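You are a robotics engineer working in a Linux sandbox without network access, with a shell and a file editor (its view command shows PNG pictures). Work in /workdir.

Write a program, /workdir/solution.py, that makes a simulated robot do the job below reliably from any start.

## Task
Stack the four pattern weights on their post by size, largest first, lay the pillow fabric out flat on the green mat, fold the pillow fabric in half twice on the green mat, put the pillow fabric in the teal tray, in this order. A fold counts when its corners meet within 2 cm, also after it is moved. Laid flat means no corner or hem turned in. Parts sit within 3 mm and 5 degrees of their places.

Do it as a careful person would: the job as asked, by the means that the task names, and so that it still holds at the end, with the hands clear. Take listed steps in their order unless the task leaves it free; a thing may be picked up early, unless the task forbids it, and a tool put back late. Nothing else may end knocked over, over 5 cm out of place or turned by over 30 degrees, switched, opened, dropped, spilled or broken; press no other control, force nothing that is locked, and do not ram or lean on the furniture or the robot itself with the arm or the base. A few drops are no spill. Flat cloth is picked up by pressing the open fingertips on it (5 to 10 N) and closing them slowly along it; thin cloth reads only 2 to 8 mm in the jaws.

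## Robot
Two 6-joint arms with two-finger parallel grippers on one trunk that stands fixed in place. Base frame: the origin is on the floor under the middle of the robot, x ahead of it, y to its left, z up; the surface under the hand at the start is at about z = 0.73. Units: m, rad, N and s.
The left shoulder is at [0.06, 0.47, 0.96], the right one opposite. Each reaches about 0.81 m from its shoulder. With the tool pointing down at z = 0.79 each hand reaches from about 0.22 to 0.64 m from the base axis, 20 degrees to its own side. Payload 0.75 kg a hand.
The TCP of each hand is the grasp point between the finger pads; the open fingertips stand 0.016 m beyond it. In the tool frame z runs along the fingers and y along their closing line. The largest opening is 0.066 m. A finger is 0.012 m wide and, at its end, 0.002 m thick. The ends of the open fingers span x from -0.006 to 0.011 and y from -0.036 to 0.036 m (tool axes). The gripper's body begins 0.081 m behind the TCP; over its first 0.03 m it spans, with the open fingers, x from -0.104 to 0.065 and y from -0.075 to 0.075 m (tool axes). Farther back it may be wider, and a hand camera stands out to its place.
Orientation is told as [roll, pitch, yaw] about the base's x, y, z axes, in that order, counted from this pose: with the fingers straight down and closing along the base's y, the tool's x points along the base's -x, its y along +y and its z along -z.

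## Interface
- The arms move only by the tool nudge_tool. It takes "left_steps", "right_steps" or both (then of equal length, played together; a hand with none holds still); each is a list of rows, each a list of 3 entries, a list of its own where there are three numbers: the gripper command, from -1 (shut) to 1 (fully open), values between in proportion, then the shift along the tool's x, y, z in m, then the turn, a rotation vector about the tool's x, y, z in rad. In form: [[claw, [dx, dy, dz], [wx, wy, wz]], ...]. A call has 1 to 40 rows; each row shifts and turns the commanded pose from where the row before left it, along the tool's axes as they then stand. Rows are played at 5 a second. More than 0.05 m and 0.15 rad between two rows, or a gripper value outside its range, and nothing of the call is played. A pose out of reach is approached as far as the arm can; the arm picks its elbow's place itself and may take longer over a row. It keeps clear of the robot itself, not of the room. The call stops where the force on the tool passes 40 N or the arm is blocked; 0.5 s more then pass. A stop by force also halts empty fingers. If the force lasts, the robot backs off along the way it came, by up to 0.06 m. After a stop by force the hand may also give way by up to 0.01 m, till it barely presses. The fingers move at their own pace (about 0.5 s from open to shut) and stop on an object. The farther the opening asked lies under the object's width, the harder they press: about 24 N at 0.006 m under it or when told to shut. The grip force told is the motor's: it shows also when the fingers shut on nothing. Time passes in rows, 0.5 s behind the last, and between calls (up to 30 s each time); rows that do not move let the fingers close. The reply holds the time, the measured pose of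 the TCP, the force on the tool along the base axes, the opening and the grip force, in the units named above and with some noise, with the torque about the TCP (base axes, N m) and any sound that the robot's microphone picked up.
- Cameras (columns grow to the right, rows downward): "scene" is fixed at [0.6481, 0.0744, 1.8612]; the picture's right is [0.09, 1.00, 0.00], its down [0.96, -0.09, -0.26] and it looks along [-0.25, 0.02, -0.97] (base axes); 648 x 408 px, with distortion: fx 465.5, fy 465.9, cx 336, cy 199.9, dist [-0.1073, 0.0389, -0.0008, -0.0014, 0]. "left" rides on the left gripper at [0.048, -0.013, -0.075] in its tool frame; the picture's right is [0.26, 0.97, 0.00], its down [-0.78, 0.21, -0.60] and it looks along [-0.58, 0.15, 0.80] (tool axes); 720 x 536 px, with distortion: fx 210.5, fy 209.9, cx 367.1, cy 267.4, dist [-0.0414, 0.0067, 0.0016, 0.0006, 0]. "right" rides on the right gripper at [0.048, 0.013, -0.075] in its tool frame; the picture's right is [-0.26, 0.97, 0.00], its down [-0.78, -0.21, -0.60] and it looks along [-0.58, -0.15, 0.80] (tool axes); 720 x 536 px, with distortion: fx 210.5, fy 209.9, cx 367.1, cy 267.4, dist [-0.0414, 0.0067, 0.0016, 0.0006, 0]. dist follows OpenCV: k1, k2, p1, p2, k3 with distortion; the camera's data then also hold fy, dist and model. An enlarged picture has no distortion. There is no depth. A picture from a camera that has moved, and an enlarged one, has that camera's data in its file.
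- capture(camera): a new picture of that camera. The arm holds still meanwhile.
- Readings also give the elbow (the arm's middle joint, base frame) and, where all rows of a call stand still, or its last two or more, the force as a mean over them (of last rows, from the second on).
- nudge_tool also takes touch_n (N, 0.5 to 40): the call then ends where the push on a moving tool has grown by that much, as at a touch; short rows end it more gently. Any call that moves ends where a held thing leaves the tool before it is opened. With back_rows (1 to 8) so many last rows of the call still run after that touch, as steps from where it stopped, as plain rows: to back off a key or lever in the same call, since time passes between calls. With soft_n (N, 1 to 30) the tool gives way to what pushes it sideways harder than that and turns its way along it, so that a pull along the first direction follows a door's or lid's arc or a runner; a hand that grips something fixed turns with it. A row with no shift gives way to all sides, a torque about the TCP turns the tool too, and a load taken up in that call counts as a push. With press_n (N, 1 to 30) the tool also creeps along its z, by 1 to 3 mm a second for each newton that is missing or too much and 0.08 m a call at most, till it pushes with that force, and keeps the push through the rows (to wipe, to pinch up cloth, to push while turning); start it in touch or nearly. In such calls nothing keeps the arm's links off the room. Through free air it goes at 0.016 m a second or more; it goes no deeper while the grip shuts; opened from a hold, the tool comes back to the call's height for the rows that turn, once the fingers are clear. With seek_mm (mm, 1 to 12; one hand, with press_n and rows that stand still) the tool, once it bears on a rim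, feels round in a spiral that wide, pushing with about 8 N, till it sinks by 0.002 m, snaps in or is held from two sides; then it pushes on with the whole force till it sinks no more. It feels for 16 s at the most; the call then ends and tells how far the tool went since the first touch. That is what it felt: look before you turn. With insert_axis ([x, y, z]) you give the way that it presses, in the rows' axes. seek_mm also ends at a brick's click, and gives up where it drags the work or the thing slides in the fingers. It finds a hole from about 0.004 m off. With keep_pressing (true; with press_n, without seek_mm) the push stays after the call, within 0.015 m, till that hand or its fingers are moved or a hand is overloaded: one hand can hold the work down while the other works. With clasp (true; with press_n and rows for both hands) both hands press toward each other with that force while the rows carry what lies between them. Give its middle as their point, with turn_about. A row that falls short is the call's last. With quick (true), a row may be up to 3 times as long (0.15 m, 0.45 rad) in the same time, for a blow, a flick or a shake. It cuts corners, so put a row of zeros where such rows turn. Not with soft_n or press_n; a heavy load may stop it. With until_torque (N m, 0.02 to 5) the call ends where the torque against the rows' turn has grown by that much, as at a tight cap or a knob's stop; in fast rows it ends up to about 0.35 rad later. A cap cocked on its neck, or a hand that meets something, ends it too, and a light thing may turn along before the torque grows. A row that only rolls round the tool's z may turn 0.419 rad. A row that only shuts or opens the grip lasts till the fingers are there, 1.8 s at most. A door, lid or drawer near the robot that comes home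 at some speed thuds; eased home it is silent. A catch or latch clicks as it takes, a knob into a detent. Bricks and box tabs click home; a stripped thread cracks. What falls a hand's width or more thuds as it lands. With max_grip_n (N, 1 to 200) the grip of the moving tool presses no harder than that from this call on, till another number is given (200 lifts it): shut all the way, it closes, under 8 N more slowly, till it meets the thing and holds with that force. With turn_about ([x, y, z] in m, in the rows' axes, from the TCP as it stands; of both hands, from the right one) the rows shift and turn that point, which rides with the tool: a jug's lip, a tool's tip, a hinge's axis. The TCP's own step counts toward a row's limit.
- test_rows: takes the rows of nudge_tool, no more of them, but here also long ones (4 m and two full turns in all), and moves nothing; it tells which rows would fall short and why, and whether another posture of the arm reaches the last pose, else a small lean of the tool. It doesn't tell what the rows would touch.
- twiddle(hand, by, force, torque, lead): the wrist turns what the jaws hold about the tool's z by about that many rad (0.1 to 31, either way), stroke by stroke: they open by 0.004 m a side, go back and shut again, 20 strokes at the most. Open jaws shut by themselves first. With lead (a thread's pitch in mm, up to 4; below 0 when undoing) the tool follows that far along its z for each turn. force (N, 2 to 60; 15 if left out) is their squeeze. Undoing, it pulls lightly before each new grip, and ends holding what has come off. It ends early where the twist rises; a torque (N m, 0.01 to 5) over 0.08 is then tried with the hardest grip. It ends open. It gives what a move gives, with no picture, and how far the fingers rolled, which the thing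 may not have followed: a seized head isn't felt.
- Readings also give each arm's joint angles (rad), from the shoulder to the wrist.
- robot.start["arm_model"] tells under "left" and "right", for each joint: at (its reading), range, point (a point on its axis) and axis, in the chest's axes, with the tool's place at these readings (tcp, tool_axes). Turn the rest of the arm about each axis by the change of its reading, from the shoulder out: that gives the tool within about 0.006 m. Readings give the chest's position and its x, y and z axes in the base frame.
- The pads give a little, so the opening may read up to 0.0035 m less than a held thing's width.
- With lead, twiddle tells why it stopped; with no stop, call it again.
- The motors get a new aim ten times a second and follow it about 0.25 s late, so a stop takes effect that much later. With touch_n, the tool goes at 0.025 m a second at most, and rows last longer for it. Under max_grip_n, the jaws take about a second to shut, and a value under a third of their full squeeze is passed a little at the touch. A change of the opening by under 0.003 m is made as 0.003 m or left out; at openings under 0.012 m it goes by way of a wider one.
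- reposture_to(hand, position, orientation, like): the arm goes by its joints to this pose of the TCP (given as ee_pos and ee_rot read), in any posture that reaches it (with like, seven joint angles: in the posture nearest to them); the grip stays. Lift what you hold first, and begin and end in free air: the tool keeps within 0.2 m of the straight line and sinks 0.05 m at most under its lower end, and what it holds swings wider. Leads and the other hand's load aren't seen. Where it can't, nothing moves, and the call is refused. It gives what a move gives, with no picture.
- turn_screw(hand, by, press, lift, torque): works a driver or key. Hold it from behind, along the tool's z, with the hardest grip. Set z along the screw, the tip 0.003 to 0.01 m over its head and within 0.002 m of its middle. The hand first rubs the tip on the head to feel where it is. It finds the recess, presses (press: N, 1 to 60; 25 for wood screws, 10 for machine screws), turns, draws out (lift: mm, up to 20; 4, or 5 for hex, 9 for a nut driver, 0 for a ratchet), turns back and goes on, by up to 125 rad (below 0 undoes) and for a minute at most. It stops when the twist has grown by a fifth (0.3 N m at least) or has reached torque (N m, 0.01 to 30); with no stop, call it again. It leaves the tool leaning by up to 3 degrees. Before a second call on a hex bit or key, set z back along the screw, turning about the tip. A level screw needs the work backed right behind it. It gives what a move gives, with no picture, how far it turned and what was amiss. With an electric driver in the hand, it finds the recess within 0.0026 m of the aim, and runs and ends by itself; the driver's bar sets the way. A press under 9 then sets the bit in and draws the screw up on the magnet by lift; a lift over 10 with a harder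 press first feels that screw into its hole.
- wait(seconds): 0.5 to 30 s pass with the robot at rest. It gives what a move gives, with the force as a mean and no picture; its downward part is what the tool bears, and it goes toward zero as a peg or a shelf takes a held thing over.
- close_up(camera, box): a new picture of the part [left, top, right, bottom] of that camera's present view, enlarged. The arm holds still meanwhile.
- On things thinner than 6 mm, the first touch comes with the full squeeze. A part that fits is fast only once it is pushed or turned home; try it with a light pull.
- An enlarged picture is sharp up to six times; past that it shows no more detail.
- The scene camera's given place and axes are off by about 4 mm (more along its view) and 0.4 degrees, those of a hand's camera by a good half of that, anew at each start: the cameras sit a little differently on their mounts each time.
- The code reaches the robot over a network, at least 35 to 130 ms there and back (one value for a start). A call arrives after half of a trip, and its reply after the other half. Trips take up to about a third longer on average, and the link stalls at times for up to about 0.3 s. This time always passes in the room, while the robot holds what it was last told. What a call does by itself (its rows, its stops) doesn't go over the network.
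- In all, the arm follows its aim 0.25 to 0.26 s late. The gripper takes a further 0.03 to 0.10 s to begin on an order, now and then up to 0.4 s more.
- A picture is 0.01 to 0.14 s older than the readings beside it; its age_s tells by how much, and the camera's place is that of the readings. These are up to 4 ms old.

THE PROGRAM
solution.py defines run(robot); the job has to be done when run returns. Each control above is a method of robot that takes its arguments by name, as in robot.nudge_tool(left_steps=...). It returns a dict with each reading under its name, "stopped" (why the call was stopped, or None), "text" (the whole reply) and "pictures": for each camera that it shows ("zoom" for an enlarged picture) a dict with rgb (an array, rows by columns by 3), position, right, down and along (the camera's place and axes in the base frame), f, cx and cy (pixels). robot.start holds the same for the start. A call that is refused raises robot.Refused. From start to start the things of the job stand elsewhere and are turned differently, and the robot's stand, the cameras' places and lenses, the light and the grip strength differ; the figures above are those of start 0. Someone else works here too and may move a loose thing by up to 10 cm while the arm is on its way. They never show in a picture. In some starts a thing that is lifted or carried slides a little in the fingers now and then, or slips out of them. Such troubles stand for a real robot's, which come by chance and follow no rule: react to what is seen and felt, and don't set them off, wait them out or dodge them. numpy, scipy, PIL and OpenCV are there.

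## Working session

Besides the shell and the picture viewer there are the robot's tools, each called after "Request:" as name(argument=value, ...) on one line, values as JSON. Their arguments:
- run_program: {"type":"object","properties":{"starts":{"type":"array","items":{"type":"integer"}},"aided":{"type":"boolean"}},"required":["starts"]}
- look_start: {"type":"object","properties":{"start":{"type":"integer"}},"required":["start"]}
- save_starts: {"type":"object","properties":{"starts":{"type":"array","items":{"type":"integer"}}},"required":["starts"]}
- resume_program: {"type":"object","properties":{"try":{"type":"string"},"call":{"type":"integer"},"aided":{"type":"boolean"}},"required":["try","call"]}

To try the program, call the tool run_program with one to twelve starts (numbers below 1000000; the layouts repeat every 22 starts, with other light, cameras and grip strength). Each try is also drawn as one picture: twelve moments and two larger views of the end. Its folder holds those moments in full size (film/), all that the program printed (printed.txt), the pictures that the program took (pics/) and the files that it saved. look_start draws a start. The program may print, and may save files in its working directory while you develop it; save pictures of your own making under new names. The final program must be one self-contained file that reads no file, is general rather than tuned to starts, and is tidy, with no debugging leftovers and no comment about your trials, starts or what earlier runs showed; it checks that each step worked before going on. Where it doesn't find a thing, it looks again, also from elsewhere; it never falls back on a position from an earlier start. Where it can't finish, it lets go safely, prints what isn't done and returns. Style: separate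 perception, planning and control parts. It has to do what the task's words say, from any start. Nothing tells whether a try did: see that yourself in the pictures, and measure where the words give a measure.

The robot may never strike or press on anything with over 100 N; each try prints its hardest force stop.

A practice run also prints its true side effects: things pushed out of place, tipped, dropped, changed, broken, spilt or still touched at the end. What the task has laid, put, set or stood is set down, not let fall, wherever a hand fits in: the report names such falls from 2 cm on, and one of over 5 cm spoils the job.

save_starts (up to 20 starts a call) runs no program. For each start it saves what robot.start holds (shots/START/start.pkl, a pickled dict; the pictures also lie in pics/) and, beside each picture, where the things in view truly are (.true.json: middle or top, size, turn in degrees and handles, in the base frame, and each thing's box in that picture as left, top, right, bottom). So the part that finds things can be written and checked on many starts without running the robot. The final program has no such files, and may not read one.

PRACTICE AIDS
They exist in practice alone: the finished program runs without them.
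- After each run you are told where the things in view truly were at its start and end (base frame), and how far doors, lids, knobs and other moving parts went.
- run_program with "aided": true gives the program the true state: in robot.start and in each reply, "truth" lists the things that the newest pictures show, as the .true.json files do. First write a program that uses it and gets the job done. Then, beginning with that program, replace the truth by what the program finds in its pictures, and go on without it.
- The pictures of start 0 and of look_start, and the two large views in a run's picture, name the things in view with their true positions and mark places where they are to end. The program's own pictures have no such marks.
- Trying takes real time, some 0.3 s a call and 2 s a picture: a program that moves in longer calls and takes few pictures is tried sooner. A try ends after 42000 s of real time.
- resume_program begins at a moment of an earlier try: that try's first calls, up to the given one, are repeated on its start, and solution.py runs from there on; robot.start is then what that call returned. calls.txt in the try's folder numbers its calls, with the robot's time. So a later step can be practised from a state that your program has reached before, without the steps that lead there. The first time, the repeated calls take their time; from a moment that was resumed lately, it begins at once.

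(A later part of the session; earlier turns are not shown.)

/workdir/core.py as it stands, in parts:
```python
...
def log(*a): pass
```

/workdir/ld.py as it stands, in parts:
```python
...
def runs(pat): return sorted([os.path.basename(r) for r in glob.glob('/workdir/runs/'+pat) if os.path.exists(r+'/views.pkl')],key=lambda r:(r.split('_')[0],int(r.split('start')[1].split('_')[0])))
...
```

Request:
run_program(starts=[0,1,2,3,4,5,6,7,10,13,16,18], aided=true)

```text
start 0: the program ran to its end; ended at 94 s after 83 calls; force stops 0; side effects: none; picture: runs/014_start0/film.png
truly, at the start (base frame, m): weight post middle [0.554, -0.252, 0.772], turned 93.0 degrees; large pattern weight middle [0.424, -0.294, 0.744], turned -69.0 degrees; medium pattern weight middle [0.313, -0.263, 0.744], turned -69.0 degrees; small pattern weight middle [0.332, -0.328, 0.744], turned -79.0 degrees; tiny pattern weight middle [0.396, -0.222, 0.744], turned -69.0 degrees; pillow fabric middle [0.685, 0.479, 0.753], its own corners [[0.739, 0.59, 0.745], [0.573, 0.54, 0.739], [0.615, 0.371, 0.739], [0.809, 0.431, 0.747]], 27% lying open; green mat top [0.475, 0.075, 0.73], turned 90.0 degrees; fabric tray top [0.39, 0.48, 0.734], turned -93.0 degrees; pattern weight tray middle [0.369, -0.283, 0.736], turned -69.0 degrees; teal tray middle [0.39, 0.48, 0.75], turned -93.0 degrees
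truly, at the end (base frame, m): weight post middle [0.554, -0.252, 0.772], turned 93.0 degrees; large pattern weight middle [0.424, -0.294, 0.744], turned -69.0 degrees; medium pattern weight middle [0.313, -0.263, 0.744], turned -69.0 degrees; small pattern weight middle [0.332, -0.328, 0.744], turned -79.0 degrees; tiny pattern weight middle [0.396, -0.222, 0.744], turned -69.0 degrees; pillow fabric middle [0.48, 0.174, 0.744], its own corners [[0.357, 0.209, 0.738], [0.472, 0.167, 0.731], [0.472, 0.122, 0.731], [0.386, 0.233, 0.764]], 28% lying open; green mat top [0.475, 0.075, 0.73], turned 90.0 degrees; fabric tray top [0.39, 0.48, 0.734], turned -93.0 degrees; pattern weight tray middle [0.369, -0.283, 0.736], turned -69.0 degrees; teal tray middle [0.39, 0.48, 0.75], turned -93.0 degrees

start 1: the program ran to its end; ended at 139 s after 119 calls; force stops 0; side effects: none; picture: runs/014_start1/film.png
truly, at the start (base frame, m): weight post middle [0.565, -0.33, 0.772], turned -36.0 degrees; large pattern weight middle [0.407, -0.416, 0.744], turned -94.0 degrees; medium pattern weight middle [0.318, -0.342, 0.744], turned -94.0 degrees; small pattern weight middle [0.332, -0.428, 0.744], turned -92.0 degrees; tiny pattern weight middle [0.412, -0.339, 0.744], turned -94.0 degrees; pillow fabric middle [0.647, 0.384, 0.753], its own corners [[0.761, 0.43, 0.745], [0.605, 0.505, 0.739], [0.523, 0.352, 0.739], [0.706, 0.266, 0.747]], 28% lying open; green mat top [0.475, -0.025, 0.73], turned 90.0 degrees; fabric tray top [0.37, 0.328, 0.734], turned -85.0 degrees; pattern weight tray middle [0.362, -0.383, 0.736], turned -94.0 degrees; teal tray middle [0.37, 0.328, 0.75], turned -85.0 degrees
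truly, at the end (base frame, m): weight post middle [0.565, -0.33, 0.772], turned -36.0 degrees; large pattern weight middle [0.407, -0.416, 0.744], turned -94.0 degrees; medium pattern weight middle [0.318, -0.342, 0.744], turned -94.0 degrees; small pattern weight middle [0.332, -0.428, 0.744], turned -92.0 degrees; tiny pattern weight middle [0.412, -0.339, 0.744], turned -94.0 degrees; pillow fabric middle [0.423, -0.082, 0.733], its own corners [[0.586, -0.288, 0.738], [0.553, 0.133, 0.731], [0.274, 0.117, 0.76], [0.375, -0.244, 0.732]], 83% lying open; green mat top [0.475, -0.025, 0.73], turned 90.0 degrees; fabric tray top [0.37, 0.328, 0.734], turned -85.0 degrees; pattern weight tray middle [0.362, -0.383, 0.736], turned -94.0 degrees; teal tray middle [0.37, 0.328, 0.75], turned -85.0 degrees
Traceback (most recent call last):
  File "solution.py", line 992, in run
    try: main(spy)
         ~~~~^^^^^
  File "solution.py", line 1043, in main
    def main(robot): spread(robot)
                     ~~~~~~^^^^^^^
  File "solution.py", line 1040, in spread
    assert take_tip(rig,h,tip,[style(v,h),wide,wide],obstacles)
           ~~~~~~~~^^^^^^^^^^^^^^^^^^^^^^^^^^^^^^^^^^^^^^^^^^^^
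AssertionError

start 2: the program ran to its end; ended at 97 s after 80 calls; force stops 0; side effects: none; picture: runs/014_start2/film.png
truly, at the start (base frame, m): weight post middle [0.533, -0.404, 0.772], turned 109.0 degrees; large pattern weight middle [0.398, -0.451, 0.744], turned -98.0 degrees; medium pattern weight middle [0.315, -0.371, 0.744], turned -98.0 degrees; small pattern weight middle [0.305, -0.449, 0.744], turned -98.0 degrees; tiny pattern weight middle [0.409, -0.375, 0.744], turned -98.0 degrees; pillow fabric middle [0.696, 0.342, 0.753], its own corners [[0.748, 0.454, 0.745], [0.583, 0.402, 0.739], [0.628, 0.234, 0.739], [0.82, 0.296, 0.747]], 27% lying open; green mat top [0.475, -0.025, 0.73], turned 90.0 degrees; fabric tray top [0.383, 0.321, 0.734], turned -81.0 degrees; pattern weight tray middle [0.356, -0.415, 0.736], turned -98.0 degrees; teal tray middle [0.383, 0.321, 0.75], turned -81.0 degrees
truly, at the end (base frame, m): weight post middle [0.533, -0.404, 0.772], turned 109.0 degrees; large pattern weight middle [0.398, -0.451, 0.744], turned -98.0 degrees; medium pattern weight middle [0.315, -0.371, 0.744], turned -98.0 degrees; small pattern weight middle [0.305, -0.449, 0.744], turned -98.0 degrees; tiny pattern weight middle [0.409, -0.375, 0.744], turned -98.0 degrees; pillow fabric middle [0.32, -0.081, 0.74], its own corners [[0.364, -0.248, 0.735], [0.319, 0.15, 0.731], [0.482, 0.037, 0.731], [0.279, -0.203, 0.733]], 41% lying open; green mat top [0.475, -0.025, 0.73], turned 90.0 degrees; fabric tray top [0.383, 0.321, 0.734], turned -81.0 degrees; teal tray middle [0.383, 0.321, 0.75], turned -81.0 degrees; pattern weight tray middle [0.356, -0.415, 0.736], turned -98.0 degrees

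start 3: the program ran to its end; ended at 160 s after 134 calls; force stops 0; side effects: none; picture: runs/014_start3/film.png
truly, at the start (base frame, m): weight post middle [0.569, -0.28, 0.772], turned -178.0 degrees; large pattern weight middle [0.437, -0.342, 0.744], turned -105.0 degrees; medium pattern weight middle [0.365, -0.253, 0.744], turned -105.0 degrees; small pattern weight middle [0.331, -0.317, 0.744], turned -63.0 degrees; tiny pattern weight middle [0.457, -0.268, 0.744], turned -105.0 degrees; pillow fabric middle [0.679, 0.483, 0.753], its own corners [[0.743, 0.588, 0.745], [0.573, 0.554, 0.739], [0.599, 0.382, 0.739], [0.798, 0.424, 0.747]], 28% lying open; green mat top [0.475, 0.075, 0.73], turned 90.0 degrees; fabric tray top [0.384, 0.413, 0.734], turned -91.0 degrees; teal tray middle [0.384, 0.413, 0.75], turned -91.0 degrees; pattern weight tray middle [0.399, -0.301, 0.736], turned -105.0 degrees; remnant basket middle [0.681, 0.48, 0.76], turned -80.0 degrees
truly, at the end (base frame, m): weight post middle [0.569, -0.28, 0.772], turned -178.0 degrees; large pattern weight middle [0.437, -0.342, 0.744], turned -105.0 degrees; medium pattern weight middle [0.365, -0.253, 0.744], turned -105.0 degrees; small pattern weight middle [0.331, -0.317, 0.744], turned -63.0 degrees; tiny pattern weight middle [0.457, -0.268, 0.744], turned -105.0 degrees; pillow fabric middle [0.395, 0.053, 0.732], its own corners [[0.273, -0.123, 0.761], [0.254, 0.252, 0.745], [0.552, 0.263, 0.735], [0.494, -0.131, 0.731]], 93% lying open; green mat top [0.475, 0.075, 0.73], turned 90.0 degrees; fabric tray top [0.384, 0.413, 0.734], turned -91.0 degrees; pattern weight tray middle [0.399, -0.301, 0.736], turned -105.0 degrees; teal tray middle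 [0.384, 0.413, 0.75], turned -91.0 degrees

start 4: the program ran to its end; ended at 74 s after 64 calls; force stops 0; side effects: pillow fabric is still touched; picture: runs/014_start4/film.png
truly, at the start (base frame, m): weight post middle [0.562, -0.352, 0.772], turned 2.0 degrees; large pattern weight middle [0.422, -0.427, 0.744], turned 68.0 degrees; medium pattern weight middle [0.327, -0.363, 0.744], turned -77.0 degrees; small pattern weight middle [0.344, -0.439, 0.744], turned -77.0 degrees; tiny pattern weight middle [0.415, -0.334, 0.744], turned -77.0 degrees; pillow fabric middle [0.63, 0.399, 0.753], its own corners [[0.716, 0.488, 0.745], [0.543, 0.493, 0.739], [0.53, 0.319, 0.739], [0.733, 0.315, 0.747]], 27% lying open; green mat top [0.475, -0.025, 0.73], turned 90.0 degrees; fabric tray top [0.368, 0.356, 0.734], turned -88.0 degrees; teal tray middle [0.368, 0.356, 0.75], turned -88.0 degrees; pattern weight tray middle [0.38, -0.39, 0.736], turned -77.0 degrees
truly, at the end (base frame, m): weight post middle [0.562, -0.352, 0.772], turned 2.0 degrees; large pattern weight middle [0.422, -0.427, 0.744], turned 68.0 degrees; medium pattern weight middle [0.327, -0.363, 0.744], turned -77.0 degrees; small pattern weight middle [0.344, -0.439, 0.744], turned -77.0 degrees; tiny pattern weight middle [0.415, -0.334, 0.744], turned -77.0 degrees; pillow fabric middle [0.362, -0.06, 0.736], its own corners [[0.381, -0.285, 0.731], [0.512, 0.098, 0.733], [0.248, 0.16, 0.737], [0.444, -0.197, 0.731]], 55% lying open; green mat top [0.475, -0.025, 0.73], turned 90.0 degrees; fabric tray top [0.368, 0.356, 0.734], turned -88.0 degrees; pattern weight tray middle [0.38, -0.39, 0.736], turned -77.0 degrees; teal tray middle [0.368, 0.356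, 0.75], turned -88.0 degrees; remnant basket middle [0.631, 0.396, 0.76], turned -93.0 degrees
Traceback (most recent call last):
  File "solution.py", line 992, in run
    try: main(spy)
         ~~~~^^^^^
  File "solution.py", line 1043, in main
    def main(robot): spread(robot)
                     ~~~~~~^^^^^^^
  File "solution.py", line 1033, in spread
    assert take_tip(rig,'left',trailing_corner(seen,ahead,rig.goal('right').point[:2]),[style(v,'left'),wide,wide],obstacles)
           ~~~~~~~~^^^^^^^^^^^^^^^^^^^^^^^^^^^^^^^^^^^^^^^^^^^^^^^^^^^^^^^^^^^^^^^^^^^^^^^^^^^^^^^^^^^^^^^^^^^^^^^^^^^^^^^^^^
AssertionError

start 5: the program ran to its end; ended at 158 s after 134 calls; force stops 0; side effects: none; picture: runs/014_start5/film.png
truly, at the start (base frame, m): weight post middle [0.574, -0.277, 0.772], turned -60.0 degrees; large pattern weight middle [0.427, -0.377, 0.744], turned -82.0 degrees; medium pattern weight middle [0.344, -0.328, 0.744], turned -149.0 degrees; small pattern weight middle [0.337, -0.4, 0.744], turned -82.0 degrees; tiny pattern weight middle [0.419, -0.289, 0.744], turned 31.0 degrees; pillow fabric middle [0.681, 0.433, 0.753], its own corners [[0.752, 0.534, 0.745], [0.58, 0.512, 0.739], [0.595, 0.338, 0.739], [0.795, 0.366, 0.747]], 27% lying open; green mat top [0.475, 0.025, 0.73], turned 90.0 degrees; fabric tray top [0.385, 0.411, 0.734], turned -86.0 degrees; pattern weight tray middle [0.377, -0.354, 0.736], turned -82.0 degrees
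truly, at the end (base frame, m): weight post middle [0.574, -0.277, 0.772], turned -60.0 degrees; large pattern weight middle [0.427, -0.377, 0.744], turned -82.0 degrees; medium pattern weight middle [0.344, -0.328, 0.744], turned -149.0 degrees; small pattern weight middle [0.337, -0.4, 0.744], turned -82.0 degrees; tiny pattern weight middle [0.419, -0.289, 0.744], turned 31.0 degrees; pillow fabric middle [0.429, 0.018, 0.731], its own corners [[0.314, -0.209, 0.742], [0.293, 0.184, 0.742], [0.563, 0.24, 0.746], [0.584, -0.177, 0.74]], 99% lying open; green mat top [0.475, 0.025, 0.73], turned 90.0 degrees; fabric tray top [0.385, 0.411, 0.734], turned -86.0 degrees; pattern weight tray middle [0.377, -0.354, 0.736], turned -82.0 degrees; teal tray middle [0.385, 0.411, 0.75], turned -86.0 degrees

start 6: the program ran to its end; ended at 130 s after 127 calls; force stops 0; side effects: pillow fabric is still touched; picture: runs/014_start6/film.png
truly, at the start (base frame, m): weight post middle [0.544, -0.309, 0.772], turned -153.0 degrees; large pattern weight middle [0.416, -0.442, 0.744], turned -94.0 degrees; medium pattern weight middle [0.328, -0.368, 0.744], turned -94.0 degrees; small pattern weight middle [0.325, -0.454, 0.744], turned -151.0 degrees; tiny pattern weight middle [0.421, -0.365, 0.744], turned -94.0 degrees; pillow fabric middle [0.656, 0.328, 0.753], its own corners [[0.773, 0.368, 0.745], [0.621, 0.451, 0.739], [0.53, 0.303, 0.739], [0.709, 0.207, 0.747]], 27% lying open; green mat top [0.475, -0.025, 0.73], turned 90.0 degrees; fabric tray top [0.366, 0.381, 0.734], turned -96.0 degrees; teal tray middle [0.366, 0.381, 0.75], turned -96.0 degrees; pattern weight tray middle [0.371, -0.409, 0.736], turned -94.0 degrees
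truly, at the end (base frame, m): weight post middle [0.544, -0.309, 0.772], turned -153.0 degrees; large pattern weight middle [0.416, -0.442, 0.744], turned -94.0 degrees; medium pattern weight middle [0.328, -0.368, 0.744], turned -94.0 degrees; small pattern weight middle [0.325, -0.454, 0.744], turned -151.0 degrees; tiny pattern weight middle [0.421, -0.365, 0.744], turned -94.0 degrees; pillow fabric middle [0.449, -0.01, 0.733], its own corners [[0.349, -0.253, 0.743], [0.337, 0.124, 0.738], [0.56, 0.23, 0.732], [0.57, -0.138, 0.749]], 92% lying open; green mat top [0.475, -0.025, 0.73], turned 90.0 degrees; fabric tray top [0.366, 0.381, 0.734], turned -96.0 degrees; remnant basket middle [0.655, 0.325, 0.76], turned -120.0 degrees; teal tray middle [0.366, 0.381, 0.75], turned -96.0 degrees; pattern weight tray middle [0.371, -0.409, 0.736], turned -94.0 degrees
Traceback (most recent call last):
  File "solution.py", line 992, in run
    try: main(spy)
         ~~~~^^^^^
  File "solution.py", line 1043, in main
    def main(robot): spread(robot)
                     ~~~~~~^^^^^^^
  File "solution.py", line 1040, in spread
    assert take_tip(rig,h,tip,[style(v,h),wide,wide],obstacles)
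           ~~~~~~~~^^^^^^^^^^^^^^^^^^^^^^^^^^^^^^^^^^^^^^^^^^^^
AssertionError

start 7: the program ran to its end; ended at 215 s after 183 calls; force stops 7, the hardest at 40 N; side effects: none; picture: runs/014_start7/film.png
truly, at the start (base frame, m): weight post middle [0.573, -0.366, 0.772], turned 131.0 degrees; large pattern weight middle [0.403, -0.447, 0.744], turned -94.0 degrees; medium pattern weight middle [0.324, -0.37, 0.744], turned 111.0 degrees; small pattern weight middle [0.325, -0.443, 0.744], turned 1.0 degrees; tiny pattern weight middle [0.408, -0.371, 0.744], turned -94.0 degrees; pillow fabric middle [0.65, 0.318, 0.753], its own corners [[0.746, 0.395, 0.745], [0.574, 0.422, 0.739], [0.54, 0.251, 0.739], [0.741, 0.222, 0.747]], 27% lying open; green mat top [0.475, -0.025, 0.73], turned 90.0 degrees; fabric tray top [0.394, 0.366, 0.734], turned -94.0 degrees; pattern weight tray middle [0.358, -0.414, 0.736], turned -94.0 degrees; teal tray middle [0.394, 0.366, 0.75], turned -94.0 degrees; remnant basket middle [0.65, 0.315, 0.76], turned -100.0 degrees
truly, at the end (base frame, m): weight post middle [0.573, -0.366, 0.772], turned 131.0 degrees; large pattern weight middle [0.403, -0.447, 0.744], turned -94.0 degrees; medium pattern weight middle [0.324, -0.37, 0.744], turned 111.0 degrees; small pattern weight middle [0.325, -0.443, 0.744], turned 1.0 degrees; tiny pattern weight middle [0.408, -0.371, 0.744], turned -94.0 degrees; pillow fabric middle [0.403, -0.032, 0.731], its own corners [[0.256, -0.262, 0.743], [0.297, 0.102, 0.738], [0.538, 0.196, 0.733], [0.526, -0.2, 0.731]], 95% lying open; green mat top [0.475, -0.025, 0.73], turned 90.0 degrees; fabric tray top [0.394, 0.366, 0.734], turned -94.0 degrees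; teal tray middle [0.394, 0.366, 0.75], turned -94.0 degrees; pattern weight tray middle [0.358, -0.414, 0.736], turned -94.0 degrees

start 10: the program ran to its end; ended at 69 s after 59 calls; force stops 0; side effects: pillow fabric is still touched; picture: runs/014_start10/film.png
truly, at the start (base frame, m): weight post middle [0.583, -0.274, 0.772], turned 79.0 degrees; large pattern weight middle [0.467, -0.388, 0.744], turned -84.0 degrees; medium pattern weight middle [0.367, -0.329, 0.744], turned -84.0 degrees; small pattern weight middle [0.375, -0.407, 0.744], turned -84.0 degrees; tiny pattern weight middle [0.477, -0.314, 0.744], turned 145.0 degrees; pillow fabric middle [0.664, 0.413, 0.753], its own corners [[0.736, 0.513, 0.745], [0.564, 0.493, 0.739], [0.577, 0.319, 0.739], [0.778, 0.345, 0.747]], 27% lying open; green mat top [0.525, 0.025, 0.73], turned 90.0 degrees; fabric tray top [0.407, 0.382, 0.734], turned -88.0 degrees; teal tray middle [0.407, 0.382, 0.75], turned -88.0 degrees; pattern weight tray middle [0.417, -0.363, 0.736], turned -84.0 degrees
truly, at the end (base frame, m): weight post middle [0.583, -0.274, 0.772], turned 79.0 degrees; large pattern weight middle [0.467, -0.388, 0.744], turned -84.0 degrees; medium pattern weight middle [0.367, -0.329, 0.744], turned -84.0 degrees; small pattern weight middle [0.375, -0.407, 0.744], turned -84.0 degrees; tiny pattern weight middle [0.477, -0.314, 0.744], turned 145.0 degrees; pillow fabric middle [0.511, 0.153, 0.82], its own corners [[0.565, 0.049, 0.735], [0.448, 0.165, 0.75], [0.427, 0.187, 0.97], [0.482, 0.037, 0.731]], 17% lying open; green mat top [0.525, 0.025, 0.73], turned 90.0 degrees; fabric tray top [0.407, 0.382, 0.734], turned -88.0 degrees; teal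 tray middle [0.407, 0.382, 0.75], turned -88.0 degrees; remnant basket middle [0.666, 0.41, 0.76], turned -84.0 degrees
Traceback (most recent call last):
  File "solution.py", line 992, in run
    try: main(spy)
         ~~~~^^^^^
  File "solution.py", line 1043, in main
    def main(robot): spread(robot)
                     ~~~~~~^^^^^^^
  File "solution.py", line 1030, in spread
    assert take_tip(rig,'right',seen.tip_toward(trail),[style(v,'right'),wide,wide],obstacles)
           ~~~~~~~~^^^^^^^^^^^^^^^^^^^^^^^^^^^^^^^^^^^^^^^^^^^^^^^^^^^^^^^^^^^^^^^^^^^^^^^^^^^
AssertionError

start 13: the program ran to its end; ended at 169 s after 144 calls; force stops 0; side effects: none; picture: runs/014_start13/film.png
truly, at the start (base frame, m): weight post middle [0.573, -0.384, 0.772], turned 38.0 degrees; large pattern weight middle [0.407, -0.437, 0.744], turned -86.0 degrees; medium pattern weight middle [0.309, -0.376, 0.744], turned -86.0 degrees; small pattern weight middle [0.315, -0.454, 0.744], turned -86.0 degrees; tiny pattern weight middle [0.401, -0.36, 0.744], turned -86.0 degrees; pillow fabric middle [0.607, 0.377, 0.753], its own corners [[0.681, 0.475, 0.745], [0.509, 0.459, 0.739], [0.518, 0.285, 0.739], [0.719, 0.306, 0.747]], 27% lying open; green mat top [0.475, -0.025, 0.73], turned 90.0 degrees; fabric tray top [0.357, 0.369, 0.734], turned -91.0 degrees; teal tray middle [0.357, 0.369, 0.75], turned -91.0 degrees; pattern weight tray middle [0.358, -0.41, 0.736], turned -86.0 degrees
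truly, at the end (base frame, m): weight post middle [0.573, -0.384, 0.772], turned 38.0 degrees; large pattern weight middle [0.407, -0.437, 0.744], turned -86.0 degrees; medium pattern weight middle [0.309, -0.376, 0.744], turned -86.0 degrees; small pattern weight middle [0.315, -0.454, 0.744], turned -86.0 degrees; tiny pattern weight middle [0.401, -0.36, 0.744], turned -86.0 degrees; pillow fabric middle [0.416, -0.048, 0.731], its own corners [[0.284, -0.269, 0.758], [0.276, 0.121, 0.754], [0.552, 0.174, 0.734], [0.543, -0.226, 0.731]], 98% lying open; green mat top [0.475, -0.025, 0.73], turned 90.0 degrees; fabric tray top [0.357, 0.369, 0.734], turned -91.0 degrees; teal tray middle [0.357, 0.369, 0.75], turned -91.0 degrees; pattern weight tray middle [0.358, -0.41, 0.736], turned -86.0 degrees

start 16: the program ran to its end; ended at 104 s after 91 calls; force stops 1, the hardest at 40 N; side effects: none; picture: runs/014_start16/film.png
truly, at the start (base frame, m): weight post middle [0.544, -0.306, 0.772], turned 114.0 degrees; large pattern weight middle [0.413, -0.442, 0.744], turned -95.0 degrees; medium pattern weight middle [0.327, -0.365, 0.744], turned -95.0 degrees; small pattern weight middle [0.32, -0.443, 0.744], turned -95.0 degrees; tiny pattern weight middle [0.398, -0.353, 0.744], turned 51.0 degrees; pillow fabric middle [0.684, 0.364, 0.753], its own corners [[0.747, 0.47, 0.745], [0.577, 0.434, 0.739], [0.606, 0.262, 0.739], [0.804, 0.306, 0.747]], 27% lying open; green mat top [0.475, -0.025, 0.73], turned 90.0 degrees; fabric tray top [0.37, 0.356, 0.734], turned -90.0 degrees; teal tray middle [0.37, 0.356, 0.75], turned -90.0 degrees; pattern weight tray middle [0.369, -0.407, 0.736], turned -95.0 degrees
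truly, at the end (base frame, m): weight post middle [0.544, -0.306, 0.772], turned 114.0 degrees; large pattern weight middle [0.413, -0.442, 0.744], turned -95.0 degrees; medium pattern weight middle [0.327, -0.365, 0.744], turned -95.0 degrees; small pattern weight middle [0.32, -0.443, 0.744], turned -95.0 degrees; tiny pattern weight middle [0.398, -0.353, 0.744], turned 51.0 degrees; pillow fabric middle [0.379, -0.061, 0.735], its own corners [[0.564, -0.174, 0.731], [0.337, 0.111, 0.752], [0.469, 0.083, 0.731], [0.433, -0.257, 0.735]], 52% lying open; green mat top [0.475, -0.025, 0.73], turned 90.0 degrees; fabric tray top [0.37, 0.356, 0.734], turned -90.0 degrees; teal tray middle [0.37, 0.356, 0.75], turned -90.0 degrees; pattern weight tray middle [0.369, -0.407, 0.736], turned -95.0 degrees

start 18: the program ran to its end; ended at 101 s after 80 calls; force stops 0; side effects: none; picture: runs/014_start18/film.png
truly, at the start (base frame, m): weight post middle [0.583, -0.378, 0.772], turned -35.0 degrees; large pattern weight middle [0.452, -0.415, 0.744], turned -93.0 degrees; medium pattern weight middle [0.366, -0.35, 0.744], turned 42.0 degrees; small pattern weight middle [0.359, -0.421, 0.744], turned -93.0 degrees; tiny pattern weight middle [0.456, -0.338, 0.744], turned -93.0 degrees; pillow fabric middle [0.634, 0.409, 0.753], its own corners [[0.729, 0.487, 0.745], [0.557, 0.511, 0.739], [0.525, 0.34, 0.739], [0.726, 0.314, 0.747]], 27% lying open; green mat top [0.475, -0.025, 0.73], turned 90.0 degrees; fabric tray top [0.378, 0.379, 0.734], turned -94.0 degrees; pattern weight tray middle [0.407, -0.383, 0.736], turned -93.0 degrees
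truly, at the end (base frame, m): weight post middle [0.583, -0.378, 0.772], turned -35.0 degrees; large pattern weight middle [0.452, -0.415, 0.744], turned -93.0 degrees; medium pattern weight middle [0.366, -0.35, 0.744], turned 42.0 degrees; small pattern weight middle [0.359, -0.421, 0.744], turned -93.0 degrees; tiny pattern weight middle [0.456, -0.338, 0.744], turned -93.0 degrees; pillow fabric middle [0.353, -0.055, 0.735], its own corners [[0.418, -0.217, 0.731], [0.316, 0.163, 0.734], [0.516, 0.085, 0.741], [0.448, -0.19, 0.732]], 55% lying open; green mat top [0.475, -0.025, 0.73], turned 90.0 degrees; fabric tray top [0.378, 0.379, 0.734], turned -94.0 degrees; teal tray middle [0.378, 0.379, 0.75], turned -94.0 degrees; pattern weight tray middle [0.407, -0.383, 0.736], turned -93.0 degrees
```

```bash
cd /workdir; cat > summ.py <<'E'
import sys,re; sys.path.insert(0,'/workdir')
from ld import runs
for r in runs(sys.argv[1]):
    out=[]
    for l in open(f'/workdir/runs/{r}/log.txt'):
        if m:=re.search(r'PINCHED (.)\w+ (\S+)',l): out.append(f'{m[1].upper()}{1000*float(m[2]):.1f}')
        elif m:=re.search(r'^\[(\d+).* seen (\S+)',l): out.append(f'[{m[1]}:{m[2]}]')
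        elif m:=re.search(r'GAPS (.*)',l): out.append(m[1].replace(' ',''))
        elif m:=re.search(r'NOTE (.*)',l): out.append('{'+m[1]+'}')
        elif m:=re.search(r'^\[(\d+).*>>.*?(left the tool|out of reach|blocked|force)',l): out.append(f'!{m[1]}{m[2]}')
        elif re.match(r'\w*(Error|Failed|Refused)',l): out.append(l.strip()[:80])
    print(r[4:],*out)
E
python3 summ.py '014*'; python3 tops.py '014*' 39 195
```

```text
start0 [44:0.0245] R2.1 [62:0.0719] L2.0 !71blocked !75left the tool [83:0.037] [122,45,144,45,144,113]
start1 [44:0.0219] R1.7 [62:0.0772] L1.4 [80:0.1364] [399,310,437,297,511,519] R0.0 R3.1 L1.4 [117:0.1143] [422,280,375,215,511,416] AssertionError
start2 [44:0.0276] R3.4 [62:0.095] L2.0 [80:0.0553] [400,198,314,96,308,355]
start3 [44:0.0467] R2.0 [62:0.0696] L2.0 [80:0.135] [379,277,439,300,539,456] R1.8 L2.0 [107:0.1324] [390,222,367,286,483,424] R2.0 L2.0 !131out of reach [134:0.127] [375,298,398,223,476,452]
start4 [44:0.0273] R2.2 [62:0.072] AssertionError
start5 [44:0.0241] R2.2 [62:0.073] L2.5 [80:0.1323] [400,286,438,274,520,486] R2.2 L1.4 [107:0.1322] [422,284,382,268,498,475] R1.8 L2.2 [134:0.1335] [393,275,417,271,513,463]
start6 [44:0.0293] R1.9 [62:0.0757] L0.0 L2.2 [93:0.132] [378,258,436,280,531,437] R0.0 R1.9 L0.0 AssertionError
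start7 [44:0.0364] R1.9 [62:0.0702] !65force !67force !71force L0.0 L2.5 [93:0.133] [377,255,430,294,530,439] R0.0 R2.5 !116force !118force !122force L0.0 L2.1 [144:0.126] [421,294,361,210,516,395] R1.9 !158force L0.0 L2.5 [183:0.1302] [366,258,396,277,537,379]
start10 [44:0.0294] R0.0 AssertionError
start13 [44:0.0225] R3.4 [62:0.0672] L2.1 [80:0.1067] [392,283,403,122,461,415] R2.5 L0.0 L2.3 [117:0.1282] [403,217,329,272,446,430] R1.8 L2.0 [144:0.1346] [390,281,400,263,518,438]
start16 [44:0.0227] !50force R2.0 [63:0.1039] L1.2 L2.0 [91:0.0696] [364,136,341,155,273,380]
start18 [44:0.0367] R2.6 [62:0.0485] L2.2 [80:0.0756] [393,214,283,40,317,376]
```

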